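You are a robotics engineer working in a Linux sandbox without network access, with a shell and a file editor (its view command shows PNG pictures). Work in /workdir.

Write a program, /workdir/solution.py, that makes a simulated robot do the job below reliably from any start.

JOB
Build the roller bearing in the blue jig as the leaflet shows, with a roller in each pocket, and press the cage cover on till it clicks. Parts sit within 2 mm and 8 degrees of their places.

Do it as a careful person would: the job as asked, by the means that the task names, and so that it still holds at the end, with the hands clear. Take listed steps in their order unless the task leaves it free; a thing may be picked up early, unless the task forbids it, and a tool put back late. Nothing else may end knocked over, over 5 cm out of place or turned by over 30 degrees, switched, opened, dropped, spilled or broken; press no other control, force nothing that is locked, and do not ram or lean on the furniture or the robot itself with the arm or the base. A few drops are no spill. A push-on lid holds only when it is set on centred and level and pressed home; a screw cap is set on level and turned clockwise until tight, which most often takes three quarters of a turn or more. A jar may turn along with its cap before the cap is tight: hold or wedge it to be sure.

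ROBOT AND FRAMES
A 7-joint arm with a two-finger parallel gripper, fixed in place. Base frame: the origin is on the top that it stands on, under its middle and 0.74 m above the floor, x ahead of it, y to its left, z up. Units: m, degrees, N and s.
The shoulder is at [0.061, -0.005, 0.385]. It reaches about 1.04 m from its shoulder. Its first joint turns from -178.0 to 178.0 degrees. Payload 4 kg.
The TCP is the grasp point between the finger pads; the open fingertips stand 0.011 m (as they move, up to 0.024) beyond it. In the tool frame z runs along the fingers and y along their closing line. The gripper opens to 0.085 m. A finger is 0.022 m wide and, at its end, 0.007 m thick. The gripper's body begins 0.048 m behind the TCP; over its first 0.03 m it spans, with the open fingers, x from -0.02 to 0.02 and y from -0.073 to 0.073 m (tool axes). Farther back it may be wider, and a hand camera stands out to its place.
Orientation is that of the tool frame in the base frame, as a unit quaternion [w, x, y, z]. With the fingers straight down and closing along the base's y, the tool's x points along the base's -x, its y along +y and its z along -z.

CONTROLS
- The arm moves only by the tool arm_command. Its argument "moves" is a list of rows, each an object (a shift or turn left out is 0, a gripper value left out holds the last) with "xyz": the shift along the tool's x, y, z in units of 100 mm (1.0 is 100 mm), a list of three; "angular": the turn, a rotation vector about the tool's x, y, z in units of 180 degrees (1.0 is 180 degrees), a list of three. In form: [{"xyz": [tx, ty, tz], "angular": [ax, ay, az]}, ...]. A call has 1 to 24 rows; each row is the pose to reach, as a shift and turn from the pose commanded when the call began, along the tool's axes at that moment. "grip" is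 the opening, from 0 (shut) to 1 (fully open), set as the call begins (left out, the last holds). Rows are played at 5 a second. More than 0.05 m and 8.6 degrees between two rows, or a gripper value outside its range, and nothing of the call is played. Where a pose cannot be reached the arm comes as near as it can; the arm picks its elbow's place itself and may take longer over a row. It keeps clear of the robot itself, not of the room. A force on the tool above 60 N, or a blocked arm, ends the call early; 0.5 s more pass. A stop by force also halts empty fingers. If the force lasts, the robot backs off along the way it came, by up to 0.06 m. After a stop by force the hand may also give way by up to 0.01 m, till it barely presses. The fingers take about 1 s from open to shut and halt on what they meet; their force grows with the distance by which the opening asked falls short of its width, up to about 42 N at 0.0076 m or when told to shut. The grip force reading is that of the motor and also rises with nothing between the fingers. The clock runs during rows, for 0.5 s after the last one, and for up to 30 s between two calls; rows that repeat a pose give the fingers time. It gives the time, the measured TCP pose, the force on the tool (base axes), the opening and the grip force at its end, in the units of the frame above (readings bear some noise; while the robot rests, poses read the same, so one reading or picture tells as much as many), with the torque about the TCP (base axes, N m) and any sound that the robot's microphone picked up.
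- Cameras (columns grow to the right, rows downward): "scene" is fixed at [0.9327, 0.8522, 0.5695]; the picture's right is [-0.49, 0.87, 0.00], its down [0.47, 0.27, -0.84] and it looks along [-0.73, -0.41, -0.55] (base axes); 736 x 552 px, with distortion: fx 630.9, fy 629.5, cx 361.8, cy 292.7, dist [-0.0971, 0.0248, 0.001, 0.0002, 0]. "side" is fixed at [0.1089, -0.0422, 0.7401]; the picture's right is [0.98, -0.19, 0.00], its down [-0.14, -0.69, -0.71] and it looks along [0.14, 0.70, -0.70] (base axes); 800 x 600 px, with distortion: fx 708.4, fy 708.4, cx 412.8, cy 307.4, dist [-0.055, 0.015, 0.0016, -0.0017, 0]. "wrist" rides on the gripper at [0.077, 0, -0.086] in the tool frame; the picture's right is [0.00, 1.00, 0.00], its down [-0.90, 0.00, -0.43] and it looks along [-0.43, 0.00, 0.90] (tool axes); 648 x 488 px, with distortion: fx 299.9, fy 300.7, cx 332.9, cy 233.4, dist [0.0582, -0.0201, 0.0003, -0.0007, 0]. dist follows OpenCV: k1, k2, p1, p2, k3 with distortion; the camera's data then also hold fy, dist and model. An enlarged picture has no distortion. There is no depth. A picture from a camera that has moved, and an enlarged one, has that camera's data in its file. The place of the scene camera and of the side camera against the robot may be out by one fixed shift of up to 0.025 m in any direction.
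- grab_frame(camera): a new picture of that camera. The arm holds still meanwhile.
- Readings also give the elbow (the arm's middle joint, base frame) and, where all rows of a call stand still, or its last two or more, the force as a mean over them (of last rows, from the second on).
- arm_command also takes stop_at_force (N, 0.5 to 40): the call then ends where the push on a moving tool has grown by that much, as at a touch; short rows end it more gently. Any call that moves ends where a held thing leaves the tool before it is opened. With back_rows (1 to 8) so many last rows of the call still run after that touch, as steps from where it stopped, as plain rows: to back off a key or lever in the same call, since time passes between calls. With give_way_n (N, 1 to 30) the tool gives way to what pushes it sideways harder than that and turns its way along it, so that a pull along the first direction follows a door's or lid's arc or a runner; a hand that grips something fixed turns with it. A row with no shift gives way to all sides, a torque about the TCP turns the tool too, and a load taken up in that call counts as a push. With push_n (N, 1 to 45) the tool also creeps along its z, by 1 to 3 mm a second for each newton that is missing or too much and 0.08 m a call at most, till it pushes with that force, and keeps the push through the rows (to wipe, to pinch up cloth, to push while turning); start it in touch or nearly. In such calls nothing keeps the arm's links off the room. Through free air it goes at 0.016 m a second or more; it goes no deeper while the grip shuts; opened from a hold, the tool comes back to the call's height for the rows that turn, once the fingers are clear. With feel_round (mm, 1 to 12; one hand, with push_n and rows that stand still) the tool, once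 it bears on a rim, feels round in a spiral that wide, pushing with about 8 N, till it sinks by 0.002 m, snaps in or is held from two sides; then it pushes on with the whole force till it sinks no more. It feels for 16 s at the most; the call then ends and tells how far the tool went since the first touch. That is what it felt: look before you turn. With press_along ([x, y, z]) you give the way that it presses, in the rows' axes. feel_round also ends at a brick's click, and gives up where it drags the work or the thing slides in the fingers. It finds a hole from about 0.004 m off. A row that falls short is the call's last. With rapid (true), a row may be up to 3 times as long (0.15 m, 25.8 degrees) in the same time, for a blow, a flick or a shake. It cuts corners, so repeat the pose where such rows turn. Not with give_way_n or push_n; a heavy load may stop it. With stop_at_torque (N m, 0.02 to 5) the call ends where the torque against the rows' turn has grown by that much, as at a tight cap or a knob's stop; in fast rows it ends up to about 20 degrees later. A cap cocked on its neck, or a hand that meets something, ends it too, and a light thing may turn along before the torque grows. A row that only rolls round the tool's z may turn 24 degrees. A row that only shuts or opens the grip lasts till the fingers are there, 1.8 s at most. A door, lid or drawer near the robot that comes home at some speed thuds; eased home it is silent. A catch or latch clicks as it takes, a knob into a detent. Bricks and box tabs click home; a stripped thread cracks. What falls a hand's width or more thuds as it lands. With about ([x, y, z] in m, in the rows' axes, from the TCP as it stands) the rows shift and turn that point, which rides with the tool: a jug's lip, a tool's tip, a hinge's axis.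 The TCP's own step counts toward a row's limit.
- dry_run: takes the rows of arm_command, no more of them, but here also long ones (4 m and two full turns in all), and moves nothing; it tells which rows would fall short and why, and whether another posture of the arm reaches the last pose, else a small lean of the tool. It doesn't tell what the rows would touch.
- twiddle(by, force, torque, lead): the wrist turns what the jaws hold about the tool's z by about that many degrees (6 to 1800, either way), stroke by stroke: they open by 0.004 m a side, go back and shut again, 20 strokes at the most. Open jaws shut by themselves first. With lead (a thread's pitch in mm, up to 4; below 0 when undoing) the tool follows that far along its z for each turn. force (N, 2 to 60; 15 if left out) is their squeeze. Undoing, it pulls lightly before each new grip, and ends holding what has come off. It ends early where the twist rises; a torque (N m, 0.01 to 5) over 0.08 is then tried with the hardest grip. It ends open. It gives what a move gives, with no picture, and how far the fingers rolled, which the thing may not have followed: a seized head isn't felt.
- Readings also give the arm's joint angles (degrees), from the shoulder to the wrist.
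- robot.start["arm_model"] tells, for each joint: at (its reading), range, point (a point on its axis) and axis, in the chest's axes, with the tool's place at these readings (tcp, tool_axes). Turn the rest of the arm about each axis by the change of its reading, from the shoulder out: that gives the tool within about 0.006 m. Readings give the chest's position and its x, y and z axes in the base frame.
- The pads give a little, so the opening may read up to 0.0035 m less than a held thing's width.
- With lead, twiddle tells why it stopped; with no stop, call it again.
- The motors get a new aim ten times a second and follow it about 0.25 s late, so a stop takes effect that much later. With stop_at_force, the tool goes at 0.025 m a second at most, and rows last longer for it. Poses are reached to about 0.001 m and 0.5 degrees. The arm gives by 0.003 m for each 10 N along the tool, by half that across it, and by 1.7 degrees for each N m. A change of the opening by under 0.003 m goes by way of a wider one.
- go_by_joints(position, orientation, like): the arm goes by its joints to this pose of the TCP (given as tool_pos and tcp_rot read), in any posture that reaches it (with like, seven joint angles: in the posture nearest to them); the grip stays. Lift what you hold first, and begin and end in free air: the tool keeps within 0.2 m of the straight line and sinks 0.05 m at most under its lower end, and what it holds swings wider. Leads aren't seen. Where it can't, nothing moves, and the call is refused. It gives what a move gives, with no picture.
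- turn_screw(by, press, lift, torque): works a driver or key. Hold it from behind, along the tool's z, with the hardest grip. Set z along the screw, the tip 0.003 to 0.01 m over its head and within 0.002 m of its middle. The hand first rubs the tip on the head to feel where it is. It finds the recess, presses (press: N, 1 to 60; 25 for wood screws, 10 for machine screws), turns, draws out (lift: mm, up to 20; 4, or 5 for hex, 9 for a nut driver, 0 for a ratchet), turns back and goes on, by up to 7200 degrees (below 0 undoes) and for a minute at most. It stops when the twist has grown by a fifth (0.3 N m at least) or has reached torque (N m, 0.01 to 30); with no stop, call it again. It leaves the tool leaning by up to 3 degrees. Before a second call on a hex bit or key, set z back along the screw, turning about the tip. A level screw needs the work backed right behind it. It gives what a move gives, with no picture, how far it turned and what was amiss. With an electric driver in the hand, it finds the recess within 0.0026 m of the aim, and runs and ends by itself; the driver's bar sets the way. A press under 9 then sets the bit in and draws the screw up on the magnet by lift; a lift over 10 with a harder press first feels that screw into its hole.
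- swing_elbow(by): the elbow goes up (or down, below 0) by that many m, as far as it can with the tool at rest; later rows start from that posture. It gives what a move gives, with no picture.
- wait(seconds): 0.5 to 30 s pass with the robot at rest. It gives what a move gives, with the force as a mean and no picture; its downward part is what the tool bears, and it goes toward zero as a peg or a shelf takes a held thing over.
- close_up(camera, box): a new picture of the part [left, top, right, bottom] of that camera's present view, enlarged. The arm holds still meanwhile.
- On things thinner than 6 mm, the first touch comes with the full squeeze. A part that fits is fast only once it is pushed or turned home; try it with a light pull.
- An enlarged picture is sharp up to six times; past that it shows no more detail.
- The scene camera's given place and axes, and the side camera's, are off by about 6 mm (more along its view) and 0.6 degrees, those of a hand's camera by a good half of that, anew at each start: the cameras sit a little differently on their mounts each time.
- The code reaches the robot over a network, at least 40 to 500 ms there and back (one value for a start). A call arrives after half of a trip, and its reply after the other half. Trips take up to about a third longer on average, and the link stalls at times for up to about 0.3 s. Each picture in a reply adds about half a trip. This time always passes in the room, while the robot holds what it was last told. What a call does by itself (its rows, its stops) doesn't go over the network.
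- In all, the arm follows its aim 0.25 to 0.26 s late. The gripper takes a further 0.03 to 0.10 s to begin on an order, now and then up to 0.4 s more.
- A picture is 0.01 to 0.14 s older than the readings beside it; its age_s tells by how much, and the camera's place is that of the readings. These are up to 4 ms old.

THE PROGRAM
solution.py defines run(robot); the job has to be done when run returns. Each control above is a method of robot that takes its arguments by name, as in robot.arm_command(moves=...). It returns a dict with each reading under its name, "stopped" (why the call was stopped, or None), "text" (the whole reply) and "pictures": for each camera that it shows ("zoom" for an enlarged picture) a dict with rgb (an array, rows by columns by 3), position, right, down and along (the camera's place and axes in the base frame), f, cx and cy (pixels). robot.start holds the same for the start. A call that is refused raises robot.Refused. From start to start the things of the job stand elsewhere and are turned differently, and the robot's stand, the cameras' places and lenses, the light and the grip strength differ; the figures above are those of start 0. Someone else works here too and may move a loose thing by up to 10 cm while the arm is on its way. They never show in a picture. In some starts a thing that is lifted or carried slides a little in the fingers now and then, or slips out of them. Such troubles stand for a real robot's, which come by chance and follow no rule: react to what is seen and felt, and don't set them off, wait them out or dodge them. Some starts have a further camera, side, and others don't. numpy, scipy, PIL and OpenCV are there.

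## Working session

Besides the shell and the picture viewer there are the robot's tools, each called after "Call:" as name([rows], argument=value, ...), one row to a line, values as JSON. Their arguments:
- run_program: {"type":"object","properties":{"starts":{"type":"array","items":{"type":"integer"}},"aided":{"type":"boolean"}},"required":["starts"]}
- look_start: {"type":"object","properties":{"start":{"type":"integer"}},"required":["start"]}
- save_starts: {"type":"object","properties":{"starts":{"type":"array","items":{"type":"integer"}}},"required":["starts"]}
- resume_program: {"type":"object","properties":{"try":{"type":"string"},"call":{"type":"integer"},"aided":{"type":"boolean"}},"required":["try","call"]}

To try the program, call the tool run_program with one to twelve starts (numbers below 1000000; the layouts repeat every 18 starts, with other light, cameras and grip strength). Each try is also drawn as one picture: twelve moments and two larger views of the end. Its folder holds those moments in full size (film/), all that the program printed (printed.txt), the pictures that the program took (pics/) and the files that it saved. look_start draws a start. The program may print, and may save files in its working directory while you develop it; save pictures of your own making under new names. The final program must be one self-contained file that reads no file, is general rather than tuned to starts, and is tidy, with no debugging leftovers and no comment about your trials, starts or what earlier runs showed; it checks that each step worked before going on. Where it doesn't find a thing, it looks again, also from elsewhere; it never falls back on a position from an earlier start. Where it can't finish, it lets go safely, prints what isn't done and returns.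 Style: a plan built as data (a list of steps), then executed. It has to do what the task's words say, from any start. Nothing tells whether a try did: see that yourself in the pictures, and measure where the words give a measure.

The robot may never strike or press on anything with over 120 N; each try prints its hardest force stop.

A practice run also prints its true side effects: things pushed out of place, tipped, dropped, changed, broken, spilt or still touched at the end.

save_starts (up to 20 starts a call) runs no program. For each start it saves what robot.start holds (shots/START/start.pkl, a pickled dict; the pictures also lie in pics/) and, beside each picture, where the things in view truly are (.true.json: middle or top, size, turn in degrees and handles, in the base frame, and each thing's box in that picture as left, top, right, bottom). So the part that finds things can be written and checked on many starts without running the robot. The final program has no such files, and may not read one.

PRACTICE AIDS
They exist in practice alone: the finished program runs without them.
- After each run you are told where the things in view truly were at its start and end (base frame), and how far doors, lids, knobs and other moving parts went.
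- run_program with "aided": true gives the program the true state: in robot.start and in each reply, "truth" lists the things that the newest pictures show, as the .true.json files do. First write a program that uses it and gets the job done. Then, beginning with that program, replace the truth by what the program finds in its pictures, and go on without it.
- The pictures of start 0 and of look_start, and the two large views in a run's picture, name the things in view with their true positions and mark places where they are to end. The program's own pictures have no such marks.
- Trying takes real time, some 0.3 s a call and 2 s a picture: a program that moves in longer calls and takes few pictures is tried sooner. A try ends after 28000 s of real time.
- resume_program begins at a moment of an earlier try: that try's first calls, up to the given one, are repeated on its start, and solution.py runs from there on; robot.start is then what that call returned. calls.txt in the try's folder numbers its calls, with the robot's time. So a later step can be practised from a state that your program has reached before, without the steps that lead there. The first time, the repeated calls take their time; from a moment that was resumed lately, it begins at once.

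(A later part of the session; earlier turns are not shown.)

```bash
cd /workdir && sed -n 1041,1380p solution.py
```

```text
        return standing(kind, self.jig.place(pocket_offset(kind, pocket) + kind.seat * Z), self.yaw)

    def is_filled(self, seat):
        return any(part.kind is seat.kind and apart(part.centre, seat.centre) < MM for part in self.fitted)

    def survey(self, views):
        """Renews all sightings; a sighting's match is above 1 where it is clear."""
        tall = tall_points(views)
        self.surveys.append(tall[self.jig.beside(tall) > 70 * MM])
        self.tall = np.vstack(self.surveys[-2:])
        self.sheets = leaning_sheets(self.backdrop[apart(self.backdrop, self.centre) < 0.5])
        for view, point in product(views, self.backdrop):
            if view.pixel_size(point) > 0.2 * MM:
                view.hide(point + 20 * MM * spokes(8) @ view.axes.T)
        board = find_slab(views, BOARD, self.centre, WORK_RADIUS)
        known = [stand.centre for stand in self.stands if stand.kind is BLOCK]
        self.stands = [board] if board.match > 0.35 else []
        covers = peaks(views, face_map, COVER, at_height(self.centre, RIB.height + COVER.height), WORK_RADIUS)
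        blocks = [find_slab(views, BLOCK, point, 15 * MM) for point in known + [point for _, point in covers[:5]]]
        block = max(blocks, key=lambda slab: slab.match, default=None)
        if block and block.match > 0.22:
            ribs = [standing(RIB, block.place(side * 15 * MM * X), bearing_of(block.axes[:, 0])) for side in (-1, 1)]
            self.stands += [block, *ribs]
        sightings = []
        for (kind, scorer, height, clear), support in product(SEARCHES, [None, self.jig, *self.stands]):
            middle, half, level = ((support.centre, support.kind.radius + kind.radius, support.kind.height)
                                   if support else (self.centre, WORK_RADIUS, 0.0))
            for score, point in peaks(views, scorer, kind, at_height(middle, level + height), half)[:25]:
                if score > 0.35 * clear and (support is None or support.beside(point) < 0.5 * kind.radius):
                    sightings.append(replace(standing(kind, at_height(point, level)), match=score / clear))
        self.sighted = []
        for part in sorted(sightings, key=lambda part: -part.match - (part.kind is CAGE and part.match > 1)):
            if self.is_new(part) and self.is_open(part.centre):
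                self.sighted.append(part)
        self.ground += [part.centre for part in self.sighted if part.match > 1.2] + [s.centre for s in self.stands]
        self.sighted = [part for part in self.sighted if apart(np.array(self.ground), part.centre).min() < 0.25]

    def is_new(self, part):
        """Whether a sighting is not explained by something already known."""
        others = [other for other in self.sighted if other.match > 1 or other.kind is part.kind]
        fixtures = [thing for thing in self.fittings + self.sheets if thing.kind.radius > 0.5 * part.kind.radius]
        return (all(thing.beside(part.centre) > 4 * MM for thing in fixtures)
                and all(other.beside(part.centre) > 0.7 * part.kind.radius for other in others))

    def is_open(self, point):
        """Whether the point belongs to this workplace, with nothing tall at it or between it and the jig."""
        way = np.linspace(self.centre, point, 20)[4:, None]
        return (np.sum(apart(self.backdrop, way).min(0) < 35 * MM) < 4 and norm(point[:2]) > 0.7 * STAND_RADIUS
                and (self.centre - point) @ self.along < WORK_BACK)

    def account_for(self, part):
        """Drops the sightings and tall points that this part explains."""
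        self.sighted = [other for other in self.sighted if part.beside(other.centre) > 0]
        self.tall = self.tall[norm(self.tall - part.centre) > 1.2 * part.kind.radius]

    def confined(self, point):
        """The point, drawn in from the bench's long sides, where a wall may stand."""
        across = self.jig.axes[:, 1]
        aside = (point - self.centre) @ across
        return point - (aside - np.clip(aside, -0.27, 0.27)) * across

    def levels(self, point, reach):
        """The heights on which a thing within reach of the point could stand."""
        return sorted({0.0} | {s.kind.height for s in [self.jig, *self.stands] if s.beside(point) < reach})

    def settled(self, part):
        """The part, brought exactly onto the level on which it seems to rest."""
        gaps = np.array(self.levels(part.centre, part.kind.radius)) + part.half_height - part.centre[2]
        return replace(part, centre=part.centre + min(gaps, key=abs) * Z) if min(abs(gaps)) < 1.5 * MM else part

    def obstacles(self, point, radius):
        """Points on the low things round the point, thinned out with the distance."""
        things = [self.jig, *self.fittings, *self.stands, *self.sheets, *self.fitted]
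        things += [part for part in self.sighted if part.match > 1]
        points = np.vstack([surface(thing) for thing in things])
        distance = apart(points, point)
        return points[(distance < radius + 25 * MM) | ((distance < 0.22) & (np.arange(len(points)) % 4 == 0))]

    def room(self, obstacles, position, axes, width):
        """How far the hand at this pose stays off the obstacles; zero near the bench, its far side or anything tall."""
        def distance(points, boxes):
            local = (points - position) @ axes
            outside = np.maximum(boxes[:, :1] - local, local - boxes[:, 1:])
            return norm(np.maximum(outside, 0)).min(initial=1.0)

        boxes = np.vstack([hand_boxes(width)[:2], hand_boxes(min(width + GAP, FULL_OPENING))])
        wrist = position + boxes[-1, 0, 2] * axes[:, 2]
        if (lowest_point(boxes, position, axes) < 0 or lowest_point(boxes[6:], position, axes) < 8 * MM
                or abs((wrist - self.centre) @ self.jig.axes[:, 1]) > 0.38 or distance(self.tall, boxes) < 25 * MM):
            return 0.0
        # The hand comes down under a force guard, so it needs less room below than at its sides.
        return distance(obstacles - 2.5 * MM * Z, boxes) if distance(obstacles, boxes) > 0.4 * MM else 0.0

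    def clearings(self):
        """Spots round the jig and between the things seen on the bench, each with the room round it."""
        ends = np.vstack([self.ground, self.centre + 0.16 * spokes(8)]) * [1, 1, 0]
        spots = np.vstack([np.linspace(end, ends, 13).reshape(-1, 3) for end in ends])
        spots = np.unique(np.round(spots / (15 * MM)), axis=0) * 15 * MM
        things = [self.jig, *self.stands, *self.sheets, *(part for part in self.sighted if part.match > 0.8)]
        return spots, np.min([thing.beside(spots) for thing in things], 0)


# ---------------------------------------------------------------- grips

STEEP_TILTS = np.array([46, 50, 54, -37, -40, -44]) * DEG


@dataclass
class Grip:
    """A way to take a part, with the fingers closing level."""
    cost: float
    width: float
    yaw: float
    tilt: float
    low: float     # height of the fingers' lowest corner over the part's middle
    ahead: float   # how far that corner lies beyond the part's middle, the way the fingers point

    def pose(self, part):
        axes = tool_axes(self.yaw, self.tilt)
        way = 1 if self.tilt >= 0 else -1
        corner = part.centre + self.low * Z + way * self.ahead * heading(self.yaw)
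        return corner - axes @ [-way * FINGER_HALF_WIDTH, 0, fingertip(self.width)], axes


def pad_middle(tilt, height):
    """How far beyond its lowest corner the middle of a tilted pad lies, at this height over that corner."""
    slope = max(np.tan(abs(tilt)), 1e-6)
    return (min(height / slope, 2 * FINGER_HALF_WIDTH / np.cos(tilt) - height * slope) - height * slope) / 2


def righting_grips(part):
    """Grips of a lying part, tilted so far and so near one end that it can be swung upright and set down."""
    kind, along = part.kind, bearing_of(part.axis)
    for yaw, tilt in product((along, along + np.pi), STEEP_TILTS):
        # Where its far end dips, the whole grip is tipped along with the part.
        dip = -np.sign(tilt) * np.arctan(part.axis[2] / (part.axis @ heading(yaw)))
        if dip < abs(tilt) and not (kind.back and tilt * heading(yaw) @ part.axis > 0):
            depth = max(kind.height / 2 - 2 * MM, 8 * MM) - 2 * FINGER_HALF_WIDTH * np.cos(tilt)
            ahead, _, low = turn(dip * Y) @ [min(depth, 0), 0, -min(kind.radius - 0.8 * MM, 13 * MM)]
            cost = abs(wrap(tilt - 50 * DEG, 90 * DEG)) - dip
            yield Grip(cost, 2 * kind.radius, yaw, tilt - np.sign(tilt) * dip, low, ahead)


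def grips(part):
    """All ways to take the part; those that need no second grip cost least."""
    kind, width = part.kind, 2 * part.kind.radius
    tilts = np.arange(-45, 56, 5) * DEG
    offsets = np.array([0, -2.5, 2.5, -5, 5, -7, 7] if kind is ROLLER else [0]) * MM
    if part.lying:
        yield from righting_grips(part)
        deep, shallow = -min(kind.radius - 0.8 * MM, 13 * MM), abs(part.axis[2]) * kind.height / 2 - 2.5 * MM
        quarters = range(4) if abs(part.axis[2]) < 0.15 else (0, 2)
        for quarter, tilt, offset in product(quarters, tilts, offsets):
            for extra, low in ((6, deep), (12, shallow)):
                # A ring that is taken by its ends is held at its upper wall.
                low = max(low, kind.radius - 20 * MM) if quarter % 2 else low
                yield Grip(extra + abs(tilt) + abs(offset) / (5 * MM), kind.height if quarter % 2 else width,
                           bearing_of(part.axis) + quarter * 90 * DEG, tilt, low, offset - pad_middle(tilt, abs(low)))
        return
    yaws = np.arange(0, 2 * np.pi, POCKET_ANGLE if kind is CAGE and not part.inverted else 7.5 * DEG)
    for yaw, tilt, offset in product(yaws + bearing_of(part.axes[:, 0]), [*tilts, *STEEP_TILTS], offsets):
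        askew = abs(part.axis @ heading(yaw + 90 * DEG))
        bite = min(kind.bite + 16 * MM * abs(np.sin(tilt)), max(kind.height - MM, 11 * MM)) + askew * kind.radius
        cost = 2 * (tilt != 0) + 8 * tilt ** 2 + abs(offset) / (5 * MM) + 25 * askew
        if part.inverted:
            # It is turned over in two swings, by way of lying on its side.
            cost = abs(wrap(tilt - 50 * DEG, 90 * DEG)) + 25 * askew if tilt in STEEP_TILTS else cost + 6
        for extra, depth in ((0, bite), (3, min(0.6 * bite, kind.height - 0.9 * MM))):
            behind = min(pad_middle(tilt, 0.7 * depth), 0.2 * depth / max(np.tan(abs(tilt)), 1e-6))
            yield Grip(cost + extra, width, yaw, tilt, kind.height / 2 - depth, offset - behind)


# ---------------------------------------------------------------- the work

LOOKOUT = 0.32        # height of the TCP for views of the whole bench
CRUISE = 0.11         # height of the TCP on the way from one thing to the next
STANDOFF = 45 * MM    # from here the hand goes straight in along its fingers
SQUEEZE = 8 * MM
# Views of the jig for the calibration: roll and tilt in degrees, distance and sideways shift.
JIG_VIEWS = ((0, 0, 0.2, 0.1), (0, 0, 0.13, -0.1), (90, 0, 0.13, 0.08), (90, 0, 0.045, 0), (30, -15, 0.085, -0.05),
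             (-30, 22, 0.1, 0.06), (-90, 0, 0.045, 0), (-90, 0, 0.13, -0.08))


class Fitter:
    """Carries out the steps of the plan."""

    def __init__(self, robot):
        self.robot = robot
        self.arm = Arm(robot)
        self.camera = HandCamera(self.arm)
        self.lookouts = jig_lookouts(robot.start["pictures"])
        self.bench = None
        self.held = None      # the part in the fingers, in the tool frame
        self.width = 0.0      # its width between them
        self.source = None    # the tool pose at which it was taken
        self.offered = None   # the step whose part has been brought over the jig
        self.setbacks = []    # sightings, once for each time that they have been followed in vain
        self.misgrips = []    # the part's middle and the tool's axes at each grip that has failed

    # ---- looking

    def approach(self):
        """Comes towards the work. The hand may begin close to a wall or the leaflet, so it hardly turns as yet."""
        arm = self.arm
        height = max(arm.aim[2], LOOKOUT)
        goal = at_height(arm.aim + 0.6 * (self.lookouts[0] - arm.aim), height)
        roll = np.clip(arm.reply["joint angles"][6], -140, 140) * DEG
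        arm.move(arm.leaned(at_height(arm.aim, height), arm.aim_axes), exact=False)
        arm.move(arm.leaned(goal, tool_axes(arm.azimuth(goal) + roll)), exact=False)

    def overview(self, point, side=0.0, radius=None):
        """A picture from high over the point; given a radius, an enlarged one."""
        arm = self.arm
        azimuth = arm.azimuth(point)
        # The wrist stays well out from the shoulder; near things are seen past the side of the fingers.
        distance = np.clip(apart(point, arm.shoulder), 0.36, 0.9)
        axes = tool_axes(azimuth, 12 * DEG) if distance > 0.46 else tool_axes(azimuth + 90 * DEG)
        position, axes = arm.leaned(at_height(arm.shoulder, 0.0) + distance * heading(azimuth), axes, LOOKOUT)
        if self.bench:
            position = self.bench.confined(position)
        pose = arm.leaned(at_height(position + side * axes[:, 1], LOOKOUT), axes)
        arm.travel(*pose, LOOKOUT, opening=FULL_OPENING, exact=False)
        return self.camera.close_up(point, radius) if radius else self.camera.whole()

    def look(self, point, radius, ahead, sides):
        """Enlarged pictures of the point from places side by side; shifts count towards the jig."""
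        arm = self.arm
        position, axes = arm.leaned(point, tool_axes(arm.azimuth(point)), ahead)
        across = axes[:, 1] * np.copysign(1, axes[:, 1] @ (self.bench.centre - point))
        views = []
        for side in sides:
            arm.travel(*arm.leaned(position + side * across, axes), CRUISE, opening=FULL_OPENING, exact=False)
            views.append(self.camera.close_up(point, radius))
        return views

    def sight_jig(self):
        """A blue plate that shows the jig's peg and bolts. A place that was of no use is not looked from again."""
        while self.lookouts:
            lookout = self.lookouts.pop(0)
            for plate in blue_plates([self.overview(lookout)], lookout)[:4]:
                marks = find_marks(self.camera.close_up(plate.centre, 0.11), plate)
                if len(marks) >= 3:
                    self.lookouts.insert(0, lookout)
                    return plate
        raise Trouble("no blue jig is in view")

    def find_jig(self):
        arm, jig, views = self.arm, self.sight_jig(), []
        for roll, tilt, ahead, side in JIG_VIEWS:
            axes = tool_axes(arm.azimuth(jig.foot) + roll * DEG, tilt * DEG)
            arm.move(arm.leaned(at_height(jig.foot, 20 * MM) + side * axes[:, 1], axes, ahead))
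            views.append(self.camera.close_up(at_height(jig.foot, 10 * MM), 95 * MM))
        self.bench = Bench(calibrate(self.camera, views, jig))

    def survey(self):
        bench = self.bench
        outward = self.arm.azimuth(bench.centre)
        # Each survey looks from other places than the one before.
        ring = 0.27 * spokes(6) @ turn((25 * DEG * len(bench.surveys) - outward) * Z)
        spots = [bench.centre, bench.centre + 0.42 * bench.along, *(bench.centre + ring)]
        views = []
        for spot, side in product(spots, (-0.03, 0.03)):
            views.append(self.overview(spot, side))
        self.arm.move(self.arm.leaned(at_height(bench.centre, LOOKOUT), tool_axes(outward)), exact=False)
        bench.survey(views)

    def identify(self, views, sighting, reach):
        grounds = [at_height(sighting.centre, level) for level in self.bench.levels(sighting.centre, reach)]
        return recognise(views, sighting.kind, grounds, reach)

    def examine(self, sighting):
        """Measures a sighted part from close by; None if no such part is there."""
        views = self.look(sighting.centre, sighting.kind.radius + 30 * MM, 0.1, (0.06, 0.0))
        part = self.identify(views, sighting, 15 * MM)
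        return right_way_round(views, part) if part.match > RECOGNISED else None

    def examine_warily(self, sighting):
        """The same, but with a first look from high up: a faint sighting may be some tall thing."""
        views = [self.overview(sighting.centre, side, sighting.kind.radius + 40 * MM) for side in (-0.04, 0.04)]
        part = self.identify(views, sighting, 28 * MM)
        in_reach = self.arm.overreach(part.centre, tool_axes(self.arm.azimuth(part.centre), 55 * DEG)) <= 0
        return self.examine(part) if part.match > SUSPECTED and in_reach else None

    def promise(self, sighting):
        """Near 1 for a clear sighting close to the work that has not been followed in vain."""
        failures = sum(other.kind is sighting.kind and apart(other.centre, sighting.centre) < 15 * MM
                       for other in self.setbacks)
        return min(sighting.match, 1.2) - apart(sighting.centre, self.bench.middle) - 0.15 * failures

    def find(self, kind):
        """The part of this kind that is next to be taken."""
        bench = self.bench
        for sighting in sorted((part for part in bench.sighted if part.kind is kind), key=self.promise)[:-4:-1]:
            self.setbacks.append(sighting)
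            part = self.examine(sighting) if sighting.match > 1 else self.examine_warily(sighting)
            if part:
                bench.sighted.remove(sighting)
                bench.account_for(part)
                return part
            self.setbacks += [sighting] * 3
        raise Trouble(f"no {kind.name} was found")

    def find_stray(self, kind):
        """A part of this kind that has come down on the jig outside any seat, if there is one."""
        bench, reach = self.bench, NEST.radius + 0.35 * kind.radius
        if kind is not ROLLER and any(part.kind is kind and self.promise(part) > 0.8 for part in bench.sighted):
            return None
        views = self.look(at_height(bench.centre, 40 * MM), 55 * MM + kind.radius, 90 * MM, (-0.05, 0.0, 0.05))
        for view, fitted in product(views, bench.fitted):
            if fitted.kind is kind:
                view.hide(fitted.place(kind.height * Z + (kind.radius + 0.5 * MM) * spokes(16)))
        levels = np.arange(kind.seat if kind is ROLLER else kind.seat % (3 * MM), bench.top + 3.5 * MM, 3 * MM)
        part = recognise(views, kind, [at_height(bench.centre, level) for level in levels], reach)
        if part.match < CERTAIN:
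            return None
        for seat in (bench.seat(kind, pocket) for pocket in range(POCKETS)):
            if norm(part.centre - seat.centre) < 2 * MM and not part.inverted:
                bench.fitted.append(seat)
                return None
        bench.account_for(part)
        return right_way_round(views, part)

    # ---- taking and setting down

    def choose(self, choices, obstacles):
        """Of (cost, poses, width, result) choices, the result that is cheapest, within reach and clear."""
        arm, best, lowest = self.arm, None, np.inf
        choices = [(cost + 0.3 * abs(arm.roll(*poses[0])), poses, *rest) for cost, poses, *rest in choices
                   if arm.overreach(*poses[0]) == 0]
        for cost, poses, width, result in sorted(choices, key=lambda choice: choice[0]):
            if cost >= lowest:
                break
            way = [(position - back * axes[:, 2], axes)
                   for position, axes in poses for back in (STANDOFF, 0.3 * STANDOFF, 0.0)]
            if not all(arm.reaches(*pose) for pose in way):
                continue
            room = min(self.bench.room(obstacles, *pose, width) for pose in way)
            cost += 2.5 * max(4 - room / MM, 0)
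            if room > MM and cost < lowest and arm.admits(*poses[0]):
                best, lowest = result, cost
```

```bash
cd /workdir && sed -n 1381,1683p solution.py; grep -nE "truth|debug|open\(|imwrite|pickle|np\.(load|save)|start ?[0-9]|trial" solution.py
```

```text
        return best

    def take(self, part):
        """Grips the part and lifts it."""
        arm, bench, kind = self.arm, self.bench, part.kind
        failed = [axes for centre, axes in self.misgrips if apart(centre, part.centre) < 5 * MM]
        choices, settled = [], bench.settled(part)
        for grip in grips(part):
            position, axes = grip.pose(settled)
            repeats = sum(np.abs(np.diag(axes.T @ other)).min() > 0.95 for other in failed)
            choices.append((grip.cost + 3 * repeats, [(position, axes)], grip.width, grip))
        grip = self.choose(choices, bench.obstacles(part.centre, kind.radius))
        if grip is None:
            raise Trouble(f"the hand cannot get at the {kind.name}")
        position, axes = grip.pose(part)
        arm.travel(position - STANDOFF * axes[:, 2], axes, CRUISE, opening=grip.width + GAP)
        part = measure([self.camera.close_up(part.centre, kind.radius + 15 * MM)], part)
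        if part.match < 0.7 * RECOGNISED:
            raise Trouble(f"the {kind.name} is no longer where it was")
        position, _ = self.source = grip.pose(bench.settled(part))
        self.misgrips.append((part.centre, axes))
        arm.creep(position, step=3 * MM)
        if norm(arm.position - position) > 3 * MM:
            raise Trouble(f"the fingers met something beside the {kind.name}")
        self.width = grip.width
        arm.grip(grip.width - SQUEEZE)
        self.held = part.relative_to(arm.position, arm.axes)
        if not self.holding():
            raise Trouble(f"the fingers missed the {kind.name}")
        self.misgrips.pop()
        part = replace(part, centre=part.centre - self.held.centre[1] * arm.axes[:, 1])
        seen = measure([self.camera.close_up(part.centre, kind.radius + 12 * MM)], part)
        self.held = (seen if seen.match > RECOGNISED else part).relative_to(arm.position, arm.axes)
        lifted = arm.aim + 6 * MM * Z
        arm.move(arm.leaned(lifted, axes), arm.leaned(lifted - 0.7 * STANDOFF * axes[:, 2], axes), step=10 * MM)

    def holding(self):
        return self.held is not None and -4.5 * MM < self.arm.opening - self.width < 2 * MM

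    def measure_held(self):
        """Measures the part anew in the fingers, where it may have slid down; tells whether it is made out."""
        arm, kind = self.arm, self.held.kind
        if not self.holding():
            raise Trouble(f"the {kind.name} has left the fingers")
        part = self.held.carried(arm.position, arm.axes)
        view = self.camera.close_up(part.centre, kind.radius + 14 * MM)
        fits = []
        for drop, pivot in product(range(0, 10, 1), [0] if kind is ROLLER else [0, -6, 6]):
            guess = Part(kind, part.centre - drop * MM * Z, turn(pivot * DEG * arm.axes[:, 1]) @ part.axes)
            fit = refine([view], guess, GRIPPED)
            fits.append((fit.match - 0.02 * norm(fit.centre - part.centre) / MM, fit))
        fit = max(fits, key=lambda scored: scored[0])[1]
        if fit.match > RECOGNISED:
            self.held = fit.relative_to(arm.position, arm.axes)
        return fit.match > RECOGNISED

    def can_stand(self):
        """Whether the held part's underside can be turned to the bench."""
        along = self.held.axis[2]
        return (-along if self.held.kind.back else abs(along)) > np.cos(58 * DEG)

    def resting_pose(self, ground, yaw):
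        """The tool pose at which the held part stands on this point or, if it cannot stand, lies there."""
        held = self.held
        if self.can_stand() or abs(held.axis[2]) > np.cos(32 * DEG):
            down, height = held.axis * np.sign(held.axis[2]), held.kind.height / 2
        else:
            down, height = unit(Z - held.axis * held.axis[2]), held.kind.radius
        axes = tool_axes(yaw) @ turn(swing(down, Z))
        return ground + height * Z - axes @ held.centre, axes

    def release(self):
        """Opens the fingers a little and draws them back."""
        self.arm.grip(max(self.width, self.arm.opening) + GAP)
        self.held = None
        self.arm.back_off(STANDOFF)

    def parking_choices(self):
        """Free spots for the held part from which the next grip can be made."""
        arm, kind = self.arm, self.held.kind
        for spot, room in zip(*self.bench.clearings()):
            if room < max(kind.radius + 14 * MM, 29 * MM) or not 0.3 < apart(spot, arm.shoulder) < 0.66:
                continue
            cost = 2 * apart(spot, arm.aim) + 60 * max(kind.radius + 45 * MM - room, 0)
            for yaw in arm.azimuth(spot) + np.arange(-90, 91, 30) * DEG:
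                pose = self.resting_pose(spot, yaw)
                part = self.held.carried(*pose)
                if not part.lying:
                    yield cost, [pose], self.width, (spot, yaw)
                for grip in righting_grips(part) if part.lying else ():
                    yield cost + 10 * grip.cost, [pose, grip.pose(part)], self.width, (spot, yaw)

    def park(self):
        """Sets the held part down where it can be gripped better; returns it as a sighting."""
        arm, bench, kind = self.arm, self.bench, self.held.kind
        choice = self.choose(self.parking_choices(), bench.obstacles(bench.centre, WORK_RADIUS))
        if choice is None:
            raise Trouble(f"there is no free spot for the {kind.name}")
        spot, yaw = choice
        arm.travel(*arm.leaned(*self.resting_pose(spot + 38 * MM * Z, yaw)), CRUISE)
        self.measure_held()
        arm.feel(self.resting_pose(spot + 3 * MM * Z, yaw)[0], step=3 * MM)
        arm.feel(self.resting_pose(spot - 4 * MM * Z, yaw)[0], step=0.6 * MM, force=2.5)
        part = self.held.carried(arm.position, arm.axes)
        if part.centre[2] - part.half_height > 8 * MM:
            bench.sighted.append(replace(standing(kind, spot), match=2.0))
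            raise Trouble(f"something is in the way under the {kind.name}")
        self.release()
        return part

    def put_back(self):
        """Sets the held part down where it was taken."""
        position, axes = self.source
        self.arm.travel(position - STANDOFF * axes[:, 2], axes, CRUISE)
        self.arm.feel(position)
        self.release()

    def fetch(self, part):
        """Takes the part, setting it down and gripping it anew until it is held by its top."""
        kind = part.kind
        for _ in range(5):
            self.take(part)
            if not part.lying and self.can_stand() and self.shortfall() < kind.sink:
                return
            part = self.examine(self.park())
            if part is None:
                raise Trouble(f"the {kind.name} is not where it was set down")
        raise Trouble(f"the {kind.name} cannot be gripped by its top")

    # ---- fitting

    def shortfall(self):
        """How far over its seat the held part still is when the fingers are down on the rim."""
        kind = self.held.kind
        position, axes = self.resting_pose(kind.seat * Z, 0.0)
        rim = NEST.height if kind is OUTER_RING else OUTER_RING.seat + OUTER_RING.height
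        return rim + 0.5 * MM - lowest_point(hand_boxes(self.width)[:2], position, axes)

    def insert(self, seat, mouth):
        """Lowers the held part into the mouth, brings it over its seat and lets go."""
        arm, bench, kind, top = self.arm, self.bench, seat.kind, self.bench.top

        def pose(yaw, place, height):
            if kind is CAGE:
                axes = self.resting_pose(place, yaw)[1]
                yaw += wrap(bench.yaw - bearing_of(axes @ self.held.axes[:, 0]), POCKET_ANGLE)
            return self.resting_pose(at_height(place, height), yaw)

        # A pocket forgives more along its radius, which is the way that the camera judges worse.
        yaws = bearing_of(seat.centre - bench.centre) + np.arange(0, 360, 180 if kind is ROLLER else 30) * DEG
        heights = kind.seat + max(self.shortfall(), 0.0) + 4 * MM, top + 15 * MM
        choices = [(0.0, [pose(yaw, mouth, height) for height in heights], self.width, yaw) for yaw in yaws]
        yaw = self.choose(choices, bench.obstacles(mouth, kind.radius))
        if yaw is None:
            raise Trouble(f"the hand cannot bring the {kind.name} to its seat")
        arm.travel(*pose(yaw, mouth, top + 15 * MM), CRUISE)
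        if not self.measure_held():
            raise Trouble(f"the {kind.name} is not made out in the fingers")
        arm.move(pose(yaw, mouth, top + 4 * MM), step=6 * MM)
        depth = kind.seat + max(self.shortfall(), 0.0)
        *stages, entered = (pose(yaw, mouth, max(height, depth + 2 * MM))[0]
                            for height in (top + 2 * MM, top - 2.5 * MM, depth))
        if all(arm.creep(stage, force=5) for stage in stages):
            arm.feel(entered, force=5)
        if arm.position[2] > entered[2] + 2.5 * MM and self.holding():
            arm.push_down(8, feel_round=2.5, press_along=(-arm.aim_axes[2]).tolist())
        if arm.position[2] > entered[2] + 2.5 * MM:
            raise Trouble(f"the {kind.name} does not go in")
        # A roller that is in its pocket takes the cage along, back into line with the jig.
        above = pose(yaw, seat.centre, depth + 1.5 * MM)[0]
        if apart(arm.position, above) > MM:
            arm.aim = arm.position
            arm.feel(above, step=MM, force=10)
        arm.feel(above - 2.5 * MM * Z, force=5)
        self.release()

    def inspect(self, seat):
        """Looks whether the part sits in its seat, and how the cage is turned."""
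        bench, kind = self.bench, seat.kind
        views = self.look(at_height(bench.centre, 45 * MM), 46 * MM, 65 * MM, (-0.05, 0.05))
        if kind in (CAGE, ROLLER):
            foot = at_height(bench.centre, CAGE.seat)
            guesses = [standing(CAGE, foot, bench.yaw + by * DEG) for by in range(-21, 22, 3)]
            cage = measure(views, slide(views, guesses, 3 * MM), FREE)
            if cage.match > RECOGNISED:
                bench.cage = cage
        part = cage if kind is CAGE else vetted(views, measure(views, slide(views, [seat], 6 * MM), FREE))
        proud = part.centre[2] + part.half_height - kind.seat - kind.height
        if part.match > CERTAIN and -3 * MM < proud < (3.5 if kind is COVER else 2) * MM:
            bench.fitted.append(seat)
        return bench.is_filled(seat)

    def press(self, seat, force, **options):
        """Presses on a part's top with the fingertips; tells whether that is at its proper height."""
        arm, kind = self.arm, seat.kind
        opening = 2 * kind.face[0] + 1.5 * MM
        home = seat.foot + (kind.height + fingertip(opening)) * Z
        arm.travel(home + 25 * MM * Z, tool_axes(arm.azimuth(home)), CRUISE, opening=opening)
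        arm.feel(home - 2 * MM * Z, step=MM)
        if -1.5 * MM < arm.position[2] - home[2] < 10 * MM:
            arm.push_down(force, **options)
        proud = arm.position[2] - home[2]
        # The robot may take the parting of fingers and part for a slip and end this move early.
        arm.play(arm.path([(arm.aim + STANDOFF * Z, arm.aim_axes)], 8 * MM))
        arm.back_off(STANDOFF)
        return abs(proud) < 1.2 * MM

    def fit(self, kind, pocket=0):
        """Brings one part into its seat; one that sticks on the way is pressed, one that lies astray is taken anew."""
        bench, seat, pressed = self.bench, self.bench.seat(kind, pocket), False
        for _ in range(5):
            stray = self.find_stray(kind) if self.offered == (kind, pocket) and not self.inspect(seat) else None
            if bench.is_filled(seat):
                return
            if stray and not pressed and apart(stray.centre, seat.centre) < 0.15 * kind.radius and stray.axis[2] > 0.99:
                pressed = True
                self.press(seat, 8, feel_round=2)
            else:
                self.fetch(stray or self.find(kind))
                self.offered = kind, pocket
                self.insert(seat, bench.cage.place(pocket_offset(kind, pocket)) if kind is ROLLER else seat.foot)
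        raise Trouble(f"the {kind.name} does not sit in its place")

    def press_cover(self):
        """Presses until the cover has clicked; before pressing harder, makes sure that it still lies right."""
        bench, seat = self.bench, self.bench.seat(COVER)
        for force in (15, 30, 45):
            if not bench.is_filled(seat):
                self.fit(COVER)
            home = self.press(seat, force)
            if home and any(word in sound for sound in self.arm.sounds for word in ("click", "snap")):
                return
            bench.fitted.pop()
        raise Trouble("the cover does not click")

    def let_go(self):
        """Frees the hand after an attempt that failed."""
        if self.held and not self.holding():
            self.release()
        elif self.arm.aim[2] < CRUISE - 10 * MM:
            self.arm.back_off(STANDOFF)
        if self.held:
            try:
                self.park()
            except Trouble:
                self.put_back() if self.holding() else self.release()

    def start_afresh(self):
        self.let_go()
        if self.bench and self.bench.surveys:
            self.survey()

    def withdraw(self):
        self.let_go()
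        if self.arm.aim[2] < 0.24:
            self.arm.move(self.arm.leaned(at_height(self.arm.aim, 0.25), self.arm.aim_axes), exact=False)


# ---------------------------------------------------------------- the plan

@dataclass(frozen=True)
class Step:
    name: str
    action: Callable
    arguments: tuple = ()
    attempts: int = 6


PLAN = [
    Step("bring the hand over the work", Fitter.approach, attempts=2),
    Step("find the jig", Fitter.find_jig, attempts=3),
    Step("find the parts", Fitter.survey, attempts=3),
    Step("set the outer ring in the jig", Fitter.fit, (OUTER_RING,)),
    Step("set the cage in the outer ring", Fitter.fit, (CAGE,)),
    *(Step(f"put a roller in pocket {pocket + 1}", Fitter.fit, (ROLLER, pocket)) for pocket in range(POCKETS)),
    Step("set the inner ring between the rollers", Fitter.fit, (INNER_RING,)),
    Step("lay the cover on the cage", Fitter.fit, (COVER,)),
    Step("press the cover on till it clicks", Fitter.press_cover, attempts=3),
    Step("take the hand clear", Fitter.withdraw, attempts=3),
]


def carry_out(step, fitter):
    """Tries a step until it has worked; tells whether it has."""
    for attempt in range(step.attempts):
        try:
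            if attempt:
                fitter.start_afresh()
            step.action(fitter, *step.arguments)
            return True
        except (Trouble, fitter.robot.Refused, cv2.error, ValueError) as trouble:
            print(f"{step.name}: {trouble}")
    return False


def run(robot):
    fitter = Fitter(robot)
    for index, step in enumerate(PLAN):
        if not carry_out(step, fitter):
            carry_out(PLAN[-1], fitter)
            print("Not done: " + "; ".join(rest.name for rest in PLAN[index:-1] or [step]))
            return
    print("The bearing is built.")
1073:            if self.is_new(part) and self.is_open(part.centre):
1085:    def is_open(self, point):
```

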